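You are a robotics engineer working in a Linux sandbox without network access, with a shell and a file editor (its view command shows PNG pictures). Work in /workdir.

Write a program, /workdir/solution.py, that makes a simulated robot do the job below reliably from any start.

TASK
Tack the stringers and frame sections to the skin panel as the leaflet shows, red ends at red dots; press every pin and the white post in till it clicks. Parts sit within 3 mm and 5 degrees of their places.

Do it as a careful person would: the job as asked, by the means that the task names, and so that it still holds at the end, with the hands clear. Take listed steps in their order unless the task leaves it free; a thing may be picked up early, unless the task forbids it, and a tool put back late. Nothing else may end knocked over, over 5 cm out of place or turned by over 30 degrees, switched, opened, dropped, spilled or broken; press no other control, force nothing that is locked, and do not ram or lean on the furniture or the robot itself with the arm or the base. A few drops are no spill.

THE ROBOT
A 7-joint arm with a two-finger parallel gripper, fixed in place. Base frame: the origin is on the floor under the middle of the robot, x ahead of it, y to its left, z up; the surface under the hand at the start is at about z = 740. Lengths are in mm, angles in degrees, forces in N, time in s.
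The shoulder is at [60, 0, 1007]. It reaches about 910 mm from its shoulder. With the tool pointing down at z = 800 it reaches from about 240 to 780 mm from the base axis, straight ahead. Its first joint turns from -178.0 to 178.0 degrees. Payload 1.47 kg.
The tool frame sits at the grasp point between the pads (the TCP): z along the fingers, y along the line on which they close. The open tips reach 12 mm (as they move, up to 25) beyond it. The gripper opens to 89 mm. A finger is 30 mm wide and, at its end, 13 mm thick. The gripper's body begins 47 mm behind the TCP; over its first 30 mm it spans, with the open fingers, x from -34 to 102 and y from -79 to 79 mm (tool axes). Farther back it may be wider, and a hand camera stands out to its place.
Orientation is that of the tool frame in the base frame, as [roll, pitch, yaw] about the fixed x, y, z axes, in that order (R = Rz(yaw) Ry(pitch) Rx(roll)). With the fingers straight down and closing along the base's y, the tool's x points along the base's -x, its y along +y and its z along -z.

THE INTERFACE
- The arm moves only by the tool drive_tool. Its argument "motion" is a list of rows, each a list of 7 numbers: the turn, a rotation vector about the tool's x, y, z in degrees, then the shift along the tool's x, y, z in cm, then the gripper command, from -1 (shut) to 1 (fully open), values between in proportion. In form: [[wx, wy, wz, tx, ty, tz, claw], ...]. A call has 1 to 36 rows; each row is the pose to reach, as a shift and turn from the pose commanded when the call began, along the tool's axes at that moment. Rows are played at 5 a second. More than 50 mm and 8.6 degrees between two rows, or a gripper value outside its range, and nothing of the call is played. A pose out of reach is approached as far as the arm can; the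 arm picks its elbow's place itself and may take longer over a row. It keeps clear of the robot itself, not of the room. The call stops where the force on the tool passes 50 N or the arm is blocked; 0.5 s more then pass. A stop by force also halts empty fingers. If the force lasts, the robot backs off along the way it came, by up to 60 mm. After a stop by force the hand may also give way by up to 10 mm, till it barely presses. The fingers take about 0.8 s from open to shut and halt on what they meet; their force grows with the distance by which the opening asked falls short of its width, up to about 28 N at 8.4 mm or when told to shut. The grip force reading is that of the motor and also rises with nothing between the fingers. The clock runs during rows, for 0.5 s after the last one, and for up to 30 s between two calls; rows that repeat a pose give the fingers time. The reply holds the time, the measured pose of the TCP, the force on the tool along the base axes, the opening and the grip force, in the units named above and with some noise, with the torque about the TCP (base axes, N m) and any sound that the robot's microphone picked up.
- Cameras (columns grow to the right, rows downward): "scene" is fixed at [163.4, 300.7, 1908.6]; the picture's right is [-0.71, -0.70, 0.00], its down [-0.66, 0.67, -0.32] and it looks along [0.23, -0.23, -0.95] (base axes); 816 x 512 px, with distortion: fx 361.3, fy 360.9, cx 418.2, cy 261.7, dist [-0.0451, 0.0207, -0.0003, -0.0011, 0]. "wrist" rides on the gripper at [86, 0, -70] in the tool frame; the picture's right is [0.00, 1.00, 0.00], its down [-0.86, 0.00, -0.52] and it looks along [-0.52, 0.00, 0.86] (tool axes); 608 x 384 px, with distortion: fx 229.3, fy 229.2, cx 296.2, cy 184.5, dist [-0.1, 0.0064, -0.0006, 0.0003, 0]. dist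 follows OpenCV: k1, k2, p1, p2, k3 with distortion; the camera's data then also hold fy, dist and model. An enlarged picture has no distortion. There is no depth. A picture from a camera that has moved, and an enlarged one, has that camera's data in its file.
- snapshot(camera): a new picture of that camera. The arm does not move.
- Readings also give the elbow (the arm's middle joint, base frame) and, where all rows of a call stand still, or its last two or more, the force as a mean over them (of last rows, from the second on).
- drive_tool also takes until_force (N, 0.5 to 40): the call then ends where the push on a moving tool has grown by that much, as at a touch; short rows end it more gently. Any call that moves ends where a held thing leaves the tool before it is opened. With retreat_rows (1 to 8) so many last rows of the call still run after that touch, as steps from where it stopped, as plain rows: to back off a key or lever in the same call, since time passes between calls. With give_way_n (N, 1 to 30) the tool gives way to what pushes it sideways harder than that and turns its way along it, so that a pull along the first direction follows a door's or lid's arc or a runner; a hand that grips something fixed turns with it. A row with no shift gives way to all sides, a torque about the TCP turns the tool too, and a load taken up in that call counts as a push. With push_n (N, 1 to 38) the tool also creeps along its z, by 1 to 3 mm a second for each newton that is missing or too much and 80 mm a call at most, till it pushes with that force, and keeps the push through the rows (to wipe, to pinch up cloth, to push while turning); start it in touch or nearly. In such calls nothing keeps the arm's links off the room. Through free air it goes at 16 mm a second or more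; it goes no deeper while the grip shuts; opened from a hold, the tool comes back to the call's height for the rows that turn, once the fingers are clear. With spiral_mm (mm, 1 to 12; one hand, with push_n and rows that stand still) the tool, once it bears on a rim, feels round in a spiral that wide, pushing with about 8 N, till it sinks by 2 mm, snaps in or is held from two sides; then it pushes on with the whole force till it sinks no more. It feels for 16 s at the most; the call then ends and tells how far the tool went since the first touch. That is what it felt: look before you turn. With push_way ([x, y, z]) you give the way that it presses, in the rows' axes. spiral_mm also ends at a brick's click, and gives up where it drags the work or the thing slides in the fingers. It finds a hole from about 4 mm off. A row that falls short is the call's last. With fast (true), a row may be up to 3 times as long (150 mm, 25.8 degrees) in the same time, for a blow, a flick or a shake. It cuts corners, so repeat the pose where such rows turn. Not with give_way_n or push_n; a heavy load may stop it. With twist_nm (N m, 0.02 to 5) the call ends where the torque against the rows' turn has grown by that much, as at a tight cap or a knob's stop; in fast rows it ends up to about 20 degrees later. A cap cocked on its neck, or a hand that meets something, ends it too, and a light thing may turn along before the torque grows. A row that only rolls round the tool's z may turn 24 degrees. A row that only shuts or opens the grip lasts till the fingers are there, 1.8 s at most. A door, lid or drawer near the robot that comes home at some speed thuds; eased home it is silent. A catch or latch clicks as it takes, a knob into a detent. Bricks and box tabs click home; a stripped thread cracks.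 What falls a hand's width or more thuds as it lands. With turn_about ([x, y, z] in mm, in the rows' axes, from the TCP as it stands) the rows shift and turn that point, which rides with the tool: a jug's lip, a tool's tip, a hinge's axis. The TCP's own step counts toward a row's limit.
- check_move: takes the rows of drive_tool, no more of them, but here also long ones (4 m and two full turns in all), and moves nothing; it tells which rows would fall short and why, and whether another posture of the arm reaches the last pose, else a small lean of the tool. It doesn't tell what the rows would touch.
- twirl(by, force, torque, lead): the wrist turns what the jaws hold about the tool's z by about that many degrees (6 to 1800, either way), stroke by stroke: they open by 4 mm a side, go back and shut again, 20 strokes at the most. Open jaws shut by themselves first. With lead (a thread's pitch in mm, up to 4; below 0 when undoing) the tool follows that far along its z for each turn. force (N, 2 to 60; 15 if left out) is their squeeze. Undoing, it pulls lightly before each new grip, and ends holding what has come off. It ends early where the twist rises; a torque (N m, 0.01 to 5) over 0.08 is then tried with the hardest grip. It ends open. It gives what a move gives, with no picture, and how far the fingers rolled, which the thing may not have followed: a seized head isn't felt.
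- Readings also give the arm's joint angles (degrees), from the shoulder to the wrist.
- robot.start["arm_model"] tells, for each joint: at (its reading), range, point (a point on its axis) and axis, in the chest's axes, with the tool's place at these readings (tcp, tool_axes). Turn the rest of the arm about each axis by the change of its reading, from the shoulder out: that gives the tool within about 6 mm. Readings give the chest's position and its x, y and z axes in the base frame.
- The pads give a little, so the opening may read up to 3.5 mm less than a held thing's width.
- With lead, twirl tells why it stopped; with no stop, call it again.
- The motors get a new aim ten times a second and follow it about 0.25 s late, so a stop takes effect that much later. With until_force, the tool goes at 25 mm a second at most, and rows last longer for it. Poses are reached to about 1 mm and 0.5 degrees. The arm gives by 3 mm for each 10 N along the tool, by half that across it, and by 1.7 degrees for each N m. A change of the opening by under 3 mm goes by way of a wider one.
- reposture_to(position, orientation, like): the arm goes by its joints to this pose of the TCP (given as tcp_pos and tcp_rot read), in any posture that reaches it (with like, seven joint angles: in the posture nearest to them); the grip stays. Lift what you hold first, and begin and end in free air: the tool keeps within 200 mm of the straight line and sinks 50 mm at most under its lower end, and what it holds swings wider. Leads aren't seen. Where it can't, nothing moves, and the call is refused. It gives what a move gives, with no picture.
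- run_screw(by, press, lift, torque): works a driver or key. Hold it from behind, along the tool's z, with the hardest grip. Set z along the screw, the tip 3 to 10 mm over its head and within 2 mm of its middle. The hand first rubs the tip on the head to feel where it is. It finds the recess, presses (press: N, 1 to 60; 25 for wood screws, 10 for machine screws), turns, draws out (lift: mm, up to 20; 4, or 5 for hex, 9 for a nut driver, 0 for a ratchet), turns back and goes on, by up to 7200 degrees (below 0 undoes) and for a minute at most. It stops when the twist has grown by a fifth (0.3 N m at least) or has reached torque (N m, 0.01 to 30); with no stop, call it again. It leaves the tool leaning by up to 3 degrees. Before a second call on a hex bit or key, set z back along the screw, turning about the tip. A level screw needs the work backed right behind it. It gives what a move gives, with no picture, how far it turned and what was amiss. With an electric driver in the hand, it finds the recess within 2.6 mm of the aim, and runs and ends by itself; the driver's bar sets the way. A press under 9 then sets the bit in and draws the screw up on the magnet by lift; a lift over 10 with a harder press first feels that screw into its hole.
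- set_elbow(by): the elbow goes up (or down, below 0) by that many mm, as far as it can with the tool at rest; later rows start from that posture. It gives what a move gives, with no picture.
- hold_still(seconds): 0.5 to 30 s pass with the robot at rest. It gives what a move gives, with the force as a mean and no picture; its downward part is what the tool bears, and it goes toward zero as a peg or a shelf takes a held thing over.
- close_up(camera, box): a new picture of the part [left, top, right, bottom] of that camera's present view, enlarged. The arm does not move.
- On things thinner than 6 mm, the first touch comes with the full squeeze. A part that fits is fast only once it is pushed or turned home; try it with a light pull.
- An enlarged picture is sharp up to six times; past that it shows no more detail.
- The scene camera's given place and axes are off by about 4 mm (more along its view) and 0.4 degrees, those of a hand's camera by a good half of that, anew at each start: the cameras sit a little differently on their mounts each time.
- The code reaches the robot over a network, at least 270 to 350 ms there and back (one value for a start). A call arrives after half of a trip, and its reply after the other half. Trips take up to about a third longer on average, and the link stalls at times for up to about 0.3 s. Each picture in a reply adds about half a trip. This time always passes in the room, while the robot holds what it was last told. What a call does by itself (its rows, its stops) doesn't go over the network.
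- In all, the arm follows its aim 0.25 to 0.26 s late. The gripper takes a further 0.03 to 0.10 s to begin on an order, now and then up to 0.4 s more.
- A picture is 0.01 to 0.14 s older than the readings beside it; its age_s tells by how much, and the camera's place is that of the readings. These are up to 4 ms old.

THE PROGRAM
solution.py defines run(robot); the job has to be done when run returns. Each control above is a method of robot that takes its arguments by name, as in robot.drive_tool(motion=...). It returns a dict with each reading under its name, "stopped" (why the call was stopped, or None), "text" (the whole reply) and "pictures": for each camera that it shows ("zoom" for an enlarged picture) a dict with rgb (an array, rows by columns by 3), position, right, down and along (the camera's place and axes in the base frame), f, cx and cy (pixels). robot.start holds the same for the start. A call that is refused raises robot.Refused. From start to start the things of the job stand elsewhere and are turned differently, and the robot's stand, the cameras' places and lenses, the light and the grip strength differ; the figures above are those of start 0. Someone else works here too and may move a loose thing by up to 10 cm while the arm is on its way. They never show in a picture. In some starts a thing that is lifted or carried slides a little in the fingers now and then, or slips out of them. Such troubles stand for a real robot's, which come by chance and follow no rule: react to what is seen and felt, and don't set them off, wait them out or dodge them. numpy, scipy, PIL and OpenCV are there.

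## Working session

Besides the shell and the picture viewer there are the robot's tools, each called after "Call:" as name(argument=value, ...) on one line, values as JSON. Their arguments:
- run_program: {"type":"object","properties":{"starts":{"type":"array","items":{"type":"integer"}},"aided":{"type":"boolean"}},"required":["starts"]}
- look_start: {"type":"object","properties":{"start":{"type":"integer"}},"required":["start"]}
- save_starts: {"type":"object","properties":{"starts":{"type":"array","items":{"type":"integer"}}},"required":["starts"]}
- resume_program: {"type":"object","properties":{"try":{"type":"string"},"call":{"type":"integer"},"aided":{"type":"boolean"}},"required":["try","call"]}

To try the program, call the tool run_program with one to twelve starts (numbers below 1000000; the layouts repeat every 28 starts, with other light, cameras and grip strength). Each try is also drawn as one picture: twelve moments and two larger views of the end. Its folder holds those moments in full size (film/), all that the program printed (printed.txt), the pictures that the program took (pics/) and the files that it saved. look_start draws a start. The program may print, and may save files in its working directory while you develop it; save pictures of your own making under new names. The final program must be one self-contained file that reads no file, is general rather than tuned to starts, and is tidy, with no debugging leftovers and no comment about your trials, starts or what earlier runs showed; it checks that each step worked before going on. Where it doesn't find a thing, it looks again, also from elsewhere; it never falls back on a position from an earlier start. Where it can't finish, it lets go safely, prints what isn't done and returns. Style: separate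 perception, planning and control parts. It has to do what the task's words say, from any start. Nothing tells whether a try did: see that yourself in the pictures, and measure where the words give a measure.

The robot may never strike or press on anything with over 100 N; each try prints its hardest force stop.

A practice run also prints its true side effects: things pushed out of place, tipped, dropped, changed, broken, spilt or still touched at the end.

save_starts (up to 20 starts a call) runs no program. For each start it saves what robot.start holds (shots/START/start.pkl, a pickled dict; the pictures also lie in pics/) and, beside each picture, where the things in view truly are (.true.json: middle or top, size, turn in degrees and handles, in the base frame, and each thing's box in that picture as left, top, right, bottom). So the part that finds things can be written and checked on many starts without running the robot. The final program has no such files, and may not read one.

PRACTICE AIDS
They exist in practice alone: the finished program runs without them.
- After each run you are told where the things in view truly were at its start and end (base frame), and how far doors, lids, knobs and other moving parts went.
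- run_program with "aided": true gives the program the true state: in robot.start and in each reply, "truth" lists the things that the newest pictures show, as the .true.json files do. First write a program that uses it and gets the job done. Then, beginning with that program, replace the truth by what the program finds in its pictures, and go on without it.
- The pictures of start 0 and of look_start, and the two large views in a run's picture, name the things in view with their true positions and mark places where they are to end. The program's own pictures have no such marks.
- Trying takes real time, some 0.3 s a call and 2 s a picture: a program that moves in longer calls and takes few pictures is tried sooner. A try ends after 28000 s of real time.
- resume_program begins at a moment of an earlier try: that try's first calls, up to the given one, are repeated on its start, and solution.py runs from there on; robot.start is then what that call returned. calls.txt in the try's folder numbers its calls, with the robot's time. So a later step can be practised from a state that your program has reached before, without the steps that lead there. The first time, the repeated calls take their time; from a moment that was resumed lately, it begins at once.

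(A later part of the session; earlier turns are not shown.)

```bash
cd /workdir; ls; ls dev src; wc -l src/*; cat dev/build.sh; cat dev/notes.sh
```

```text
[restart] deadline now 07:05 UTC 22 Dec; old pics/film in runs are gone
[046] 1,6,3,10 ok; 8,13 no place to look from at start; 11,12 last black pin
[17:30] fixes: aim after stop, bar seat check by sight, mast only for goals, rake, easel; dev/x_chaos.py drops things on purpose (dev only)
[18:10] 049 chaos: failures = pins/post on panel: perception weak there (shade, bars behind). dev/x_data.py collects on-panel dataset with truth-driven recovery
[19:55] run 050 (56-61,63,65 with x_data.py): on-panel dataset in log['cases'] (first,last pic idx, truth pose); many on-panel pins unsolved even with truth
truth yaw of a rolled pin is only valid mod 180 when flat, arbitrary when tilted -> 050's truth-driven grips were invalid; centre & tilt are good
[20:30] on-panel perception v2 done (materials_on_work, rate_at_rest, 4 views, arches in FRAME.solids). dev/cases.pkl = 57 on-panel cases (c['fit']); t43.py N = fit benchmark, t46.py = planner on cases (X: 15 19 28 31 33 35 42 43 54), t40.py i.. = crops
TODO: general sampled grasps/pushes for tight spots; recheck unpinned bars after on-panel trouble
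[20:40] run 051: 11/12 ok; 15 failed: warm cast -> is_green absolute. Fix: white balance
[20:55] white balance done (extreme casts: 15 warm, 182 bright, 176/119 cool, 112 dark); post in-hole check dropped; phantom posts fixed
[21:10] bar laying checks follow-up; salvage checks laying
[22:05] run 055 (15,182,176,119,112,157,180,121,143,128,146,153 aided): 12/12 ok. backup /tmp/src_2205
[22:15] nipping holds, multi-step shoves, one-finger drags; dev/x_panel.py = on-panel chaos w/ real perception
__pycache__
dev
pics
runs
shots
solution.py
src
start0
dev:
b1.py
b2.py
ba0.py
base0.py
build.sh
cal0.npy
calls.py
cases.pkl
cases.py
casts.npy
drops.py
ed.py
err.py
hand.py
ik1.py
k2.py
kin0.py
lib.py
m1.py
notes.sh
res.py
sheet.py
show.py
sol_020.py
src_2205
t1.py
t10.py
t11.py
t12.py
t2.py
t20.py
t21.py
t22.py
t23.py
t24.py
t25.py
t26.py
t27.py
t3.py
t30.py
t31.py
t32.py
t33.py
t34.py
t35.py
t36.py
t4.py
t40.py
t41.py
t42.py
t43.py
t44.py
t45.py
t46.py
t5.py
t50.py
t51.py
t52.py
t53.py
t54.py
t55.py
t6.py
t7.py
t8.py
t9.py
util.py
x_chaos.py
x_data.py
x_drop.py
x_e1.py
x_e2.py
x_e3.py
x_e4.py
x_e5.py
x_job.py
x_log.py
x_note.py
x_p.py
x_panel.py
x_res.py
x_short.py
x_survey.py
x_tip.py

src:
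00_head.py
10_drawing.py
20_view.py
25_panel.py
30_study.py
32_bars.py
33_toppled.py
34_pins.py
40_kinematics.py
45_paths.py
50_grasps.py
55_righting.py
57_shoving.py
60_arm.py
70_lookout.py
75_hands.py
80_job.py
   179 src/00_head.py
   209 src/10_drawing.py
   160 src/20_view.py
    63 src/25_panel.py
   181 src/30_study.py
   114 src/32_bars.py
    69 src/33_toppled.py
   290 src/34_pins.py
   176 src/40_kinematics.py
   190 src/45_paths.py
   352 src/50_grasps.py
   152 src/55_righting.py
   142 src/57_shoving.py
   122 src/60_arm.py
   194 src/70_lookout.py
   389 src/75_hands.py
    86 src/80_job.py
  3068 total
#!/bin/bash
# build.sh [extra files...]: src/*.py + extras -> solution.py ; also dev/lib.py for offline use
cd /workdir; python3 - "$@" <<'P'
import glob,sys
j=lambda fs:'\n\n\n'.join(open(f).read().strip('\n') for f in fs)+'\n'
S=sorted(glob.glob('src/*.py')); open('dev/lib.py','w').write(j(S)); open('solution.py','w').write(j(S+sys.argv[1:]))
P
python3 -m py_compile solution.py && wc -l solution.py; python3 -m pyflakes solution.py 2>/dev/null | head
#!/bin/bash
# notes.sh RUN : only the lines with troubles (ALL=1 for everything)
python3 - "$@" <<'P'
import sys,re,glob,os
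for run in sys.argv[1:]:
    s=open(sorted(glob.glob('/workdir/runs/'+run+'*'))[0]+'/notes.txt').read()
    s=re.sub(r'(TROUBLE|FURTHER)([^@]*)@(\d+);',lambda m:m[1][0]+'!'+m[2].replace(' a ',' ').replace('is not where it was seen','gone').replace('cannot be gripped where it lies','ungrippable')+'#'+m[3]+';',s)
    s=re.sub(r' @\d+;',';',s)
    print('==',run,'\n'.join(l for l in s.split('\n') if os.environ.get('ALL') or '!' in l or 'roll' in l and ' 100;' not in l or l.startswith('survey') or l.startswith('stands')))
P
```

```bash
cd /workdir; cat dev/x_panel.py; cat dev/x_log.py; cat dev/x_job.py
```

```text
DROPS = {GOLD: 2, BLACK: 6, POST: 1}
SEED = 2
HOPELESS = []
_inspect = Lookout.inspect_pin
def inspect(s, pin):
    if not s.bench.on_panel(pin): return _inspect(s, pin)
    r = s.arm.robot; r.tag = 'case'
    try: pin = _inspect(s, pin); return pin
    finally:
        r.tag = 'truth'; T = r.snapshot(camera='wrist').get('truth') or []; r.tag = ''
        T = [t for t in T if pin.kind.name[:4] in t['name']]
        if T:
            t = min(T, key=lambda t: np.linalg.norm(t['centre'] - pin.pose.p))
            note('\n  err', np.linalg.norm(np.array(t['centre']) + [0, 0, s.bench.top - 740] - pin.pose.p), 'tilt', int(t['tilt']), int(np.arccos(-pin.pose.axis[2]) / DEG))
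Lookout.inspect_pin = inspect
_insert = PinStep.insert
def insert(s, pin, goal):
    h = s.hand; b = s.bench; arm = s.arm
    if not hasattr(h, 'rng'): h.rng = np.random.default_rng(int(abs(b.panel.p[1]) * 1e5) + SEED); h.dooms = {}
    if h.dooms.get(s.kind, 0) >= DROPS[s.kind] or getattr(s, 'dropped', 0) or (s.kind is GOLD and h.rng.random() > 0.4) or goal is not s.place: return _insert(s, pin, goal)
    visit = h.planner(pin).setting(h.hold, goal, arm.joints)
    if visit is None: return _insert(s, pin, goal)
    planner = Planner(arm.kin, b.obstacles([pin]), h.hold.part(np.vstack([x.surface() for x in pin.kind.solids])))
    for _ in range(20):
        pose = Pose(b.panel([h.rng.uniform(-90, 90), h.rng.uniform(-140, 140), 112]), visit.pose.R)
        q, _ = planner.posture(pose, arm.joints)
        if q is not None and arm.travel(planner, pose, q): break
    h.check_grip(); h.dooms[s.kind] = h.dooms.get(s.kind, 0) + 1; s.dropped = 1
    note('\nCHAOS', s.kind.name[:5], *b.panel.local(arm.pose.p).round().astype(int))
    arm.slide(arm.aim, 14, arm.gap + 22, rest=2); arm.grip(0); h.check_grip()
PinStep.insert = insert
def fill(s, step):
    earlier = len(s.bench.misses); n0 = s.arm.robot.n
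    for round_ in range(3):
        if round_: s.lookout.survey()
        for _ in range(10):
            things = [t for t in s.bench.of(step.kind, placed=False) if s.bench.misses_at(t, earlier) < 2 + round_ and not any(np.linalg.norm(t.pose.p - p) < 20 for p in HOPELESS)]
            if not things or s.arm.robot.n - n0 > 450: break
            if s.attempt(step, min(things, key=step.rank)): return
    note('\nGAVE UP')
    if isinstance(step.kind, BarKind) or step.kind is GOLD: raise Trouble('gave up')
    HOPELESS.extend(t.pose.p for t in s.bench.loose() if s.bench.on_panel(t))
    s.bench.things.append(Thing(step.kind, step.place.raised(-200), placed=True))
Job.fill = fill


import json, time
class Logged:
    """dev wrapper: logs calls, refusals and picture metadata"""
    def __init__(s, robot):
        s.r = robot; s.log = {'pics': [], 'refused': [], 'calls': []}; s.tag = ''; s.last = robot.start; s.truth = {}; s.n = 0
    def __getattr__(s, k):
        a = getattr(s.r, k)
        if k in ('start', 'Refused'): return a
        def call(**kw):
            s.n += 1
            try:
                r = a(**kw)
            except s.r.Refused as e:
                s.log['refused'].append(dict(n=s.n, k=k, kw=kw, q=s.last['joint angles'], why=str(e)))
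                raise
            if k == 'check_move': return r
            if 'tcp_pos' in r: s.last = r
            s.log['calls'].append(dict(n=s.n, k=k, tag=s.tag, kw={x: (y if x != 'motion' else [len(y), y[-1]]) for x, y in kw.items()}, **{x: r.get(x) for x in ('time', 'tcp_pos', 'tcp_rot', 'contact_force', 'mean force', 'ft_torque', 'finger_gap', 'finger_force', 'joint angles', 'stopped', 'heard')}))
            if k in ('close_up', 'snapshot'):
                s.log['pics'].append(dict(n=s.n, tag=s.tag, truth=r.get('truth'), pos=s.last['tcp_pos'], rot=s.last['tcp_rot'], gap=s.last['finger_gap']))
            return r
        return call
    def save(s): json.dump(s.log, open('log.json', 'w'))

import traceback
def guarded(f):
    def run(robot):
        robot = Logged(robot); t0 = time.time(); c0 = time.process_time()
        try: f(robot)
        except Exception as e:
            open('error.txt', 'w').write(traceback.format_exc()); print('EXC', repr(e), traceback.extract_tb(e.__traceback__)[-1].lineno)
        robot.save()
        print('wall', round(time.time() - t0), 'cpu', round(time.process_time() - c0), 'refused', len(robot.log['refused']))
    return run
NOTES = []
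ROBOT = []
JOB = []
def note(*a):
    NOTES.append(' '.join(f'{x:.1f}' if isinstance(x, (float, np.floating)) else str(x) for x in a) + f' @{ROBOT[0].n};')

_in_hand = Lookout.in_hand
def in_hand(s, hold):
    r = s.arm.robot; r.tag = 'hand'; v = _in_hand(s, hold); r.tag = ''
    w = JOB[0].hand; r.log['pics'][-1].update(hold=[hold.part.p.tolist(), hold.part.R.tolist()], kind=w.held.kind.name)
    return v
Lookout.in_hand = in_hand
_init = Job.__init__
def init(s, robot):
    _init(s, robot); JOB[:] = [s]
Job.__init__ = init
_survey = Lookout.survey
def survey(s, *a):
    s.arm.robot.tag = 'survey'; _survey(s, *a); s.arm.robot.tag = ''
    note('\nsurvey', *[f'{k.name[0]}{len(s.bench.of(k, False))}' for k in ORDER])
Lookout.survey = survey
_recover = Job.recover
def recover(s, *a):
    r = s.arm.robot
    if 'truth' in r.start:
        r.tag = 'truth'; r.snapshot(camera='scene'); r.tag = ''
    _recover(s, *a)
Job.recover = recover
_shoot = HandCamera.shoot
def shoot(s, points):
    v = _shoot(s, points); b = JOB[0].bench
    s.arm.robot.log['pics'][-1]['things'] = [(o.kind.name, o.pose.p.round(2).tolist(), o.pose.R.round(5).tolist(), o.placed, float(o.score)) for o in b.things]
    return v
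HandCamera.shoot = shoot
_run = run
_print = print
def print(*a):
    if not str(a[0]).startswith('Trying'): _print(*a)

@guarded
def run(robot):
    np.set_printoptions(precision=1, suppress=True); ROBOT[:] = [robot]
    try: _run(robot)
    finally:
        job = JOB[0]
        open('notes.txt', 'w').write(' '.join(NOTES) + '\n')
        _print('troubles', sum('TROUBLE' in n for n in NOTES))
        P = job.bench.panel; C = job.lookout.camera.correction
        robot.log['leaflet'] = [job.bench.leaflet.pose.p.tolist(), job.bench.leaflet.pose.R.tolist()]; robot.log['mount'] = job.lookout.camera.mount.p.tolist(); robot.log['panel'] = [P.p.tolist(), P.R.tolist()]; robot.log['corr'] = [C.p.tolist(), C.R.tolist()]
```

```bash
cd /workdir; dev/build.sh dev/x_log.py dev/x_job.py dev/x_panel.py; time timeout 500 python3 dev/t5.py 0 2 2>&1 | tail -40
```

```text
3219 solution.py
0 D D D D SD SD D SD SD SD SD SD D worst 0.6
2 D D D D SD SD D D SD SD SD SD D worst 1.4
real	0m17.036s
user	0m17.078s
sys	0m0.080s
```

```bash
cd /workdir; cat src/75_hands.py src/80_job.py
```

```text
# ======================================================================================
# Control: taking up, carrying and setting down
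# ======================================================================================

EMPTY_GAP = 1.0


class Hand:
    """Handles one thing at a time, and checks each step by sight and touch."""

    def __init__(self, arm, bench, lookout):
        self.arm, self.bench, self.lookout = arm, bench, lookout
        self.held = self.hold = self.as_gripped = None

    def planner(self, thing):
        planner = BarPlanner if isinstance(thing.kind, BarKind) else PinPlanner
        return planner(self.arm.kin, self.bench, thing)

    def hover(self, visit):
        """Go to the hover above a visit, with whatever is held."""
        load = None
        if self.held is not None:
            load = self.hold.part(np.vstack([solid.surface() for solid in self.held.kind.solids]))
        planner = Planner(self.arm.kin, self.bench.obstacles([self.held]), load)
        if not self.arm.travel(planner, hover_over(visit.pose), visit.posture):
            raise Trouble("no free way to the next place")
        self.arm.settle()
        self.check_grip()

    def check_grip(self):
        if self.held is not None and self.arm.gap < EMPTY_GAP:
            thing, self.held, self.hold = self.held, None, None
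            thing.pose = Pose([*self.arm.pose.p[:2], self.bench.top], thing.pose.R)
            raise Missing(thing, "has left the fingers")

    def approach(self, pose):
        """Go down to a pose in what should be free air."""
        self.arm.slide(pose, 15, until_force=10)
        self.check_grip()

    def lower(self, pose, force, step=3.0, tries=4):
        """Go gently down to a pose, or till something resists. Returns the height left."""
        for _ in range(tries):
            before = self.arm.pose.p[2]
            stopped = self.arm.slide(pose, step, until_force=force)
            self.check_grip()
            if not stopped or before - self.arm.pose.p[2] < 1.0:
                break
        return self.arm.pose.p[2] - pose.p[2]

    def reach(self, pose):
        """Bring the open fingers down round a thing. Returns whether their way was free."""
        self.approach(entry(pose))
        self.lower(pose, 4, 4)
        lacking = pose.p - self.arm.pose.p
        if np.linalg.norm(lacking) > 1.4:
            self.arm.slide(self.arm.aim.shifted(lacking), 2, until_force=4)
        return self.arm.pose.p[2] - pose.p[2] < 2

    def rise(self, by=HOVER):
        goal = self.arm.aim.raised(by)
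        if self.arm.slide(goal, 15) and self.arm.gap < EMPTY_GAP:
            self.arm.slide(goal, 15)

    def take(self, thing, hold, visit):
        """Take a thing up in a planned hold."""
        self.arm.grip(visit.opening)
        self.hover(visit)
        self.lookout.confirm(thing)
        if not self.reach(hold.tool(thing.pose)):
            self.give_up(thing, visit)
        self.lift(thing, hold, visit)

    def lift(self, thing, hold, visit):
        """Shut the fingers on a thing that is between them, and raise it."""
        self.arm.grip(0)
        note('grip', self.arm.gap)
        if not max(hold.width - 4.5, EMPTY_GAP) < self.arm.gap < hold.width + 3:
            self.give_up(thing, visit)
        self.held, self.hold = thing, hold
        if isinstance(thing.kind, PinKind):
            self.as_gripped = self.lookout.in_hand(hold)
        self.rise()
        self.check_grip()

    def give_up(self, thing, visit):
        self.bench.failed_grips.append(visit.pose)
        self.arm.grip(visit.opening)
        self.arm.slide(entry(self.arm.aim), 15)
        self.rise(HOVER - ENTRY)
        raise Missing(thing, "was not gripped")

    def release(self, pose, opening):
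        """Open the fingers, note that the held thing has this pose, and take the hand clear."""
        lower_finger_sinks = (opening - self.arm.gap) / 2 * abs(self.arm.aim.R[2, 1])
        self.arm.slide(self.arm.aim.raised(1.3 * lower_finger_sinks), 4, opening, rest=2)
        self.held.pose = pose
        self.held = self.hold = None
        if abs(self.arm.aim.R[2, 1]) > 0.5:
            self.arm.slide(withdrawn(self.arm.aim), 5, until_force=12)
        self.rise()

    def lay_down(self):
        """Lay the held thing down on a free spot, where it is easy to take up again."""
        pose, visit = self.planner(self.held).laying(self.hold, self.arm.joints)
        if visit is None:
            raise Trouble("no free spot on the bench")
        self.hover(visit)
        self.approach(visit.pose.raised(ENTRY))
        self.lower(visit.pose.raised(-visit.shortfall), 3)
        self.release(pose, visit.opening)

    def shove(self, thing):
        """Move a thing a little over the surface, to where it can be taken up."""
        arm = self.arm
        shove = ShovePlanner(arm.kin, self.bench, thing).shoving(arm.joints)
        if shove is None:
            raise Trouble(f"a {thing.kind.name} cannot be gripped where it lies")
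        visit = shove.visit
        note('shove', shove.on_top, visit.opening, *(shove.stroke @ self.bench.panel.R)[:2])
        self.bench.failed_grips.append(visit.pose)
        arm.grip(visit.opening)
        self.hover(visit)
        if shove.on_top:
            self.approach(entry(visit.pose))
            touch = self.lower(visit.pose.raised(-4), 3, 2, tries=2) - 4
            if abs(touch) > 3:
                self.give_up(thing, visit)
            start = visit.pose.raised(touch - 1.5)
            arm.slide(start, 2, until_force=15)
        else:
            if not self.reach(visit.pose):
                self.give_up(thing, visit)
            arm.grip(0)
            start = arm.aim.raised(0.5)
        note(arm.gap, arm.reading['contact_force'][2])
        arm.slide(start.shifted(shove.stroke), 3, until_force=15)
        note(arm.gap, *arm.reading['contact_force'])
        arm.grip(visit.opening)
        self.rise()
        thing.pose = shove.result

    def put_away(self):
        """Lift the hand from among the things and empty it, after a step that did not work."""
        missing = self.bench.top + 110 - self.arm.pose.p[2]
        if missing > 0:
            self.rise(missing)
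        self.check_grip()
        if self.held is not None:
            self.lay_down()

    def let_go(self):
        """Set down whatever is held, straight below if there is no better spot."""
        try:
            self.put_away()
        except Trouble:
            if self.held is not None:
                below = self.arm.aim.raised(self.bench.top + 20 - self.arm.aim.p[2])
                self.arm.slide(below, 15, until_force=4)
                self.release(self.arm.pose @ self.hold.part, self.hold.width + RELEASE_PLAY)


class BarStep:
    """Brings a stringer or a frame section to one place on the skin."""

    def __init__(self, hand, kind, place):
        self.hand, self.kind, self.place = hand, kind, place
        self.arm, self.bench, self.lookout = hand.arm, hand.bench, hand.lookout

    def rank(self, bar):
        """Lower for the bar to take first: one that has fallen may be in the way."""
        return (0.4 * self.bench.misses_at(bar) + bar.upright
                + np.linalg.norm(bar.pose.p - self.place.p) / 1000)

    def carry_out(self, bar):
        for _ in range(7):
            self.lookout.inspect_bar(bar)
            note('\n' + self.kind.name[:5], *self.bench.panel.local(bar.pose.p).round().astype(int), 'roll', bar.pose.roll / DEG, 'pitch', bar.pose.axis[2] / DEG, int(100 * bar.score))
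            planner = self.hand.planner(bar)
            if bar.upright:
                def placing_cost(hold):
                    visit = planner.placing(hold, self.place)
                    return visit.cost if visit else np.inf
                hold, visit = planner.best_taking(bar_holds(self.kind), self.arm.joints, placing_cost)
                if hold is not None:
                    self.hand.take(bar, hold, visit)
                    return self.seat(bar)
            if not self.rock(bar, planner) and not self.tip(bar, planner):
                self.salvage(bar, planner)
        raise Trouble(f"a {self.kind.name} does not stand up")

    def seat(self, bar):
        """Lower the held bar on its dowels.

        If it comes to rest a little high it may only have slid in the fingers; a look tells.
        """
        hand, arm = self.hand, self.arm
        visit = hand.planner(bar).placing(hand.hold, self.place, arm.joints)
        hand.hover(visit)
        hand.approach(entry(visit.pose))
        left = hand.lower(visit.pose.raised(-3), 10) - 3
        note('bar', left)
        if left > 2:
            arm.slide(arm.aim, rest=3, push_n=12, spiral_mm=4)
            found = Pose([*arm.pose.p[:2], visit.pose.p[2]], visit.pose.R)
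            left = hand.lower(found.raised(-3), 10) - 3
            note('spiral', left)
        if left > 7.5:
            raise Trouble(f"a {self.kind.name} does not go over its dowels")
        hand.release(self.place, visit.opening)
        if left > 2:
            self.lookout.inspect_bar(bar)
        else:
            self.lookout.confirm(bar)
        shift, twist = bar.pose.offset(self.place)
        note(*shift, np.linalg.norm(twist) / DEG)
        if not bar.upright or np.linalg.norm(shift) > 2 or np.linalg.norm(twist) > DEG:
            raise Trouble(f"a {self.kind.name} does not sit on its dowels")
        bar.pose, bar.placed = self.place, True

    def rock(self, bar, planner):
        """Rock a bar that lies on its side onto its flange. Returns False if it is not so."""
        visit, arc = planner.rocking(self.arm.joints)
        if visit is None:
            return False
        note('rock')
        self.arm.grip(0)
        self.hand.hover(visit)
        self.hand.approach(visit.pose.raised(5))
        if not self.arm.slide(visit.pose.raised(-4), 2, until_force=3):
            raise Missing(bar)
        pressing = self.arm.pose.p[2] - visit.pose.p[2] - 1.2
        for pose in arc:
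            self.arm.slide(pose.raised(pressing), 3, until_force=20)
        self.hand.rise()
        heel = self.kind.section[1]
        bar.pose = pose_along(bar.pose(heel), bar.pose.axis) @ Pose(-heel)
        return True

    def tip(self, bar, planner):
        """Tip a bar that lies like a roof, and lay it on its side. Returns False if it is not so."""
        hold, visit = planner.tipping(self.arm.joints)
        if visit is None:
            return False
        note('tip')
        arm = self.arm
        arm.grip(visit.opening)
        self.hand.hover(visit)
        self.hand.approach(visit.pose.raised(4))
        if not arm.slide(visit.pose.raised(-4), 2, until_force=2):
            self.hand.give_up(bar, visit)
        touch, outward = Pose(arm.pose.p, visit.pose.R), unit(np.cross(bar.pose.axis, UP))
        for down, out in ((4, 0.5), (7.5, 2.5)):
            arm.slide(touch.shifted(out * outward - down * UP), 2, until_force=20)
        arm.slide(arm.aim.raised(2), 3, hold.width + 4, rest=3)
        self.hand.lift(bar, hold, visit)
        self.hand.lay_down()
        return True

    def salvage(self, bar, planner):
        """Carry a bar to a free spot, in whatever hold it allows."""
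        def laying_cost(hold):
            visit = planner.laying(hold, self.arm.joints)[1]
            return visit.shortfall / 10 if visit else np.inf
        hold, visit = planner.best_taking(salvage_holds(self.kind), self.arm.joints, laying_cost)
        if hold is None:
            return self.hand.shove(bar)
        note('salvage', np.arctan2(*-hold.part.R[2, 1:]) / DEG, hold.cost, visit.cost)
        self.hand.take(bar, hold, visit)
        self.hand.lay_down()


class PinStep:
    """Brings a pin or the post to one hole, and presses it home."""

    FEELING_PATTERN = ((0, 0), (2.3, 0), (-2.3, 0), (0, 2), (0, -2))
    PRESSES = ((0.25, 20), (0.5, 28), (0.0, 36))

    def __init__(self, hand, kind, place):
        self.hand, self.kind, self.place = hand, kind, place
        self.arm, self.bench, self.lookout = hand.arm, hand.bench, hand.lookout
        self.routes = PinRoutes(hand.arm.kin, hand.bench, kind, place)

    def stands_in_place(self, pin):
        return np.linalg.norm((pin.pose.p - self.place.p)[:2]) < 4 and pin.pose.axis[2] < -0.98

    def rank(self, pin):
        """Lower for the pin to take first: one that is in the way on the panel, else an easy one.

        What seems to lie on the panel comes last if all pins are accounted for elsewhere.
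        """
        if self.stands_in_place(pin):
            return -np.inf
        leg = self.routes.next_leg(pin, self.arm.joints)
        elsewhere = sum(other.score > 0.5 and not self.bench.on_panel(other)
                        for other in self.bench.of(self.kind, placed=False))
        priority = self.bench.on_panel(pin) * (8 if elsewhere < self.bench.lacks(self.kind) else -8)
        return ((leg.carries / 2 + (leg.hold.cost + leg.taking.cost) / 10 if leg else 6)
                + 0.6 * self.bench.misses_at(pin) + 2 * (pin.score < 0.6) - priority)

    def carry_out(self, pin):
        for _ in range(7):
            pin = self.lookout.inspect_pin(pin)
            if self.stands_in_place(pin) and not self.bench.misses_at(pin):
                note('\nstands')
                return self.press(pin)
            leg = self.routes.next_leg(pin, self.arm.joints)
            note('\n' + self.kind.name[:5], *self.bench.panel.local(pin.pose.p).round().astype(int), int(100 * pin.score), 'XDRS'[leg.carries if leg else 0], *([leg.hold.cost, leg.taking.cost, leg.taking.opening] if leg else []))
            if leg is None:
                self.hand.shove(pin)
                continue
            self.hand.take(pin, leg.hold, leg.taking)
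            if leg.goal is None:
                self.hand.lay_down()
                continue
            self.insert(pin, leg.goal)
            if leg.goal is self.place:
                return self.press(pin)
        raise Trouble(f"a {self.kind.name} does not stay where it is put")

    def check_hold(self, in_hole=False):
        """Check that the held pin still sits as it was gripped; a hole hides its point.

        Returns the view of it.
        """
        hand = self.hand
        view = self.lookout.in_hand(hand.hold)
        slide, swing, head, point = movement_in_hand(hand.as_gripped, view, self.kind, hand.hold.part)
        note('m', slide, swing / DEG, int(100 * head), int(100 * point))
        if in_hole:
            steady = head > 0.2 and abs(slide) < 4.5
        else:
            steady = min(head, point) > 0.22 and abs(slide) < 2.5 and abs(swing) < 4.5 * DEG
        if not steady:
            raise Trouble(f"a {self.kind.name} has moved in the fingers")
        return view

    def insert(self, pin, goal):
        """Feel the held pin into a hole, and leave it standing there."""
        hand = self.hand
        visit = hand.planner(pin).setting(hand.hold, goal, self.arm.joints)
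        if visit is None:
            raise Trouble(f"no room to set a {self.kind.name}")
        hand.hover(visit)
        self.arm.heard = ""
        ahead = unit(visit.pose.axis * [1, 1, 0])
        for along, across in self.FEELING_PATTERN:
            skew = skew_in_hand(self.check_hold(), self.kind, hand.hold.part)
            pose = visit.pose.shifted(along * ahead + (across - skew) * visit.pose.R[:, 1])
            hand.approach(pose.raised(self.kind.shank + 5 - visit.shortfall))
            left = visit.shortfall + hand.lower(pose, 6, 2, tries=2)
            note('in', left, visit.shortfall, skew)
            if left < 8.5:
                left = visit.shortfall + hand.lower(pose, 6, 2, tries=1) if left > 6.5 else left
                if self.kind is not POST:
                    self.check_hold(in_hole=True)
                return hand.release(goal.raised(max(left, 0)), visit.opening)
            self.arm.slide(pose.raised(HOVER), 15)
        raise Trouble(f"a {self.kind.name} does not find its hole")

    def press(self, pin):
        """Press on the head of the pin that stands in the hole, till it clicks.

        Under load the arm yields outward, so the press slants inward to keep the pin upright.
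        """
        hand, arm = self.hand, self.arm
        visit = hand.planner(pin).pressing(self.place, arm.joints)
        if visit is None:
            raise Trouble(f"no room to press a {self.kind.name}")
        arm.grip(0)
        hand.hover(visit)
        contact, inward = visit.pose.raised(4), -unit(visit.pose.p * [1, 1, 0])
        for slant, force in self.PRESSES:
            way = slant * inward - UP
            hand.approach(contact.shifted(-8 * way))
            for _ in range(2):
                arm.slide(contact.shifted(18 * way), 2, until_force=force)
                arm.settle()
                left = arm.pose.p[2] - visit.pose.p[2]
                note('press', left, arm.heard)
                home = abs(left) < (3 if "snap" in arm.heard else 1)
                if home or left < 0:
                    hand.rise()
                    if not home:
                        raise Missing(pin, "is not in its hole")
                    pin.pose, pin.placed = self.place, True
                    return
            hand.rise(12)
        raise Trouble(f"a {self.kind.name} does not click")
# ======================================================================================
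# The job
# ======================================================================================

class Job:
    """The leaflet's steps in their order, each tried again until it has worked."""

    def __init__(self, robot):
        self.arm, self.bench = Arm(robot), Bench()
        self.lookout = Lookout(self.arm, self.bench)
        self.hand = Hand(self.arm, self.bench, self.lookout)

    def work(self):
        self.lookout.locate_panel()
        self.lookout.survey()
        for kind in ORDER:
            step = BarStep if isinstance(kind, BarKind) else PinStep
            for place in kind.places:
                self.fill(step(self.hand, kind, self.bench.panel @ place))

    def finish(self):
        """Leave the hand empty and well clear of the work."""
        self.hand.let_go()
        self.hand.rise(max(0.0, self.bench.top + 220 - self.arm.pose.p[2]))

    def undone(self):
        return [f"{self.bench.lacks(kind)} x {kind.name}" for kind in ORDER if self.bench.lacks(kind)]

    def fill(self, step):
        """Do a step with one part after another, looking the bench over when none is left.

        A spot where things went wrong twice is tried again only after the next look round.
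        """
        earlier = len(self.bench.misses)
        for round_ in range(5):
            if round_:
                self.lookout.survey()
            for _ in range(10):
                things = [thing for thing in self.bench.of(step.kind, placed=False)
                          if self.bench.misses_at(thing, earlier) < 2 + round_]
                if not things:
                    break
                if self.attempt(step, min(things, key=step.rank)):
                    return
        raise Trouble(f"a {step.kind.name} could not be set")

    def attempt(self, step, thing):
        """Do a step with a part, and tidy up after it if it fails. Returns whether it worked."""
        spot, known = thing.pose.p, len(self.bench.of(step.kind, placed=False))
        try:
            step.carry_out(thing)
            return True
        except Trouble as trouble:
            print("Trying again:", trouble)
            note('TROUBLE', str(trouble))
            self.bench.misses.append(spot)
            self.recover(trouble, step.place.p)
        if len(self.bench.of(step.kind, placed=False)) < min(known, self.bench.lacks(step.kind)):
            self.lookout.survey()
        return False

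    def recover(self, trouble, spot):
        """Empty the hand, then look where a thing went missing, or else at the given spot."""
        for _ in range(3):
            if isinstance(trouble, Missing):
                self.bench.forget(trouble.thing)
                spot = trouble.thing.pose.p
            try:
                self.hand.put_away()
                return self.lookout.search(spot)
            except Trouble as further:
                note('FURTHER', str(further))
                trouble = further
        if self.hand.held is not None:
            raise trouble


def run(robot):
    job = Job(robot)
    try:
        job.work()
    except (Trouble, robot.Refused) as trouble:
        print("Stopped:", trouble)
    finally:
        job.finish()
    print("Not done: " + ", ".join(job.undone()) if job.undone() else "All parts are set.")
```

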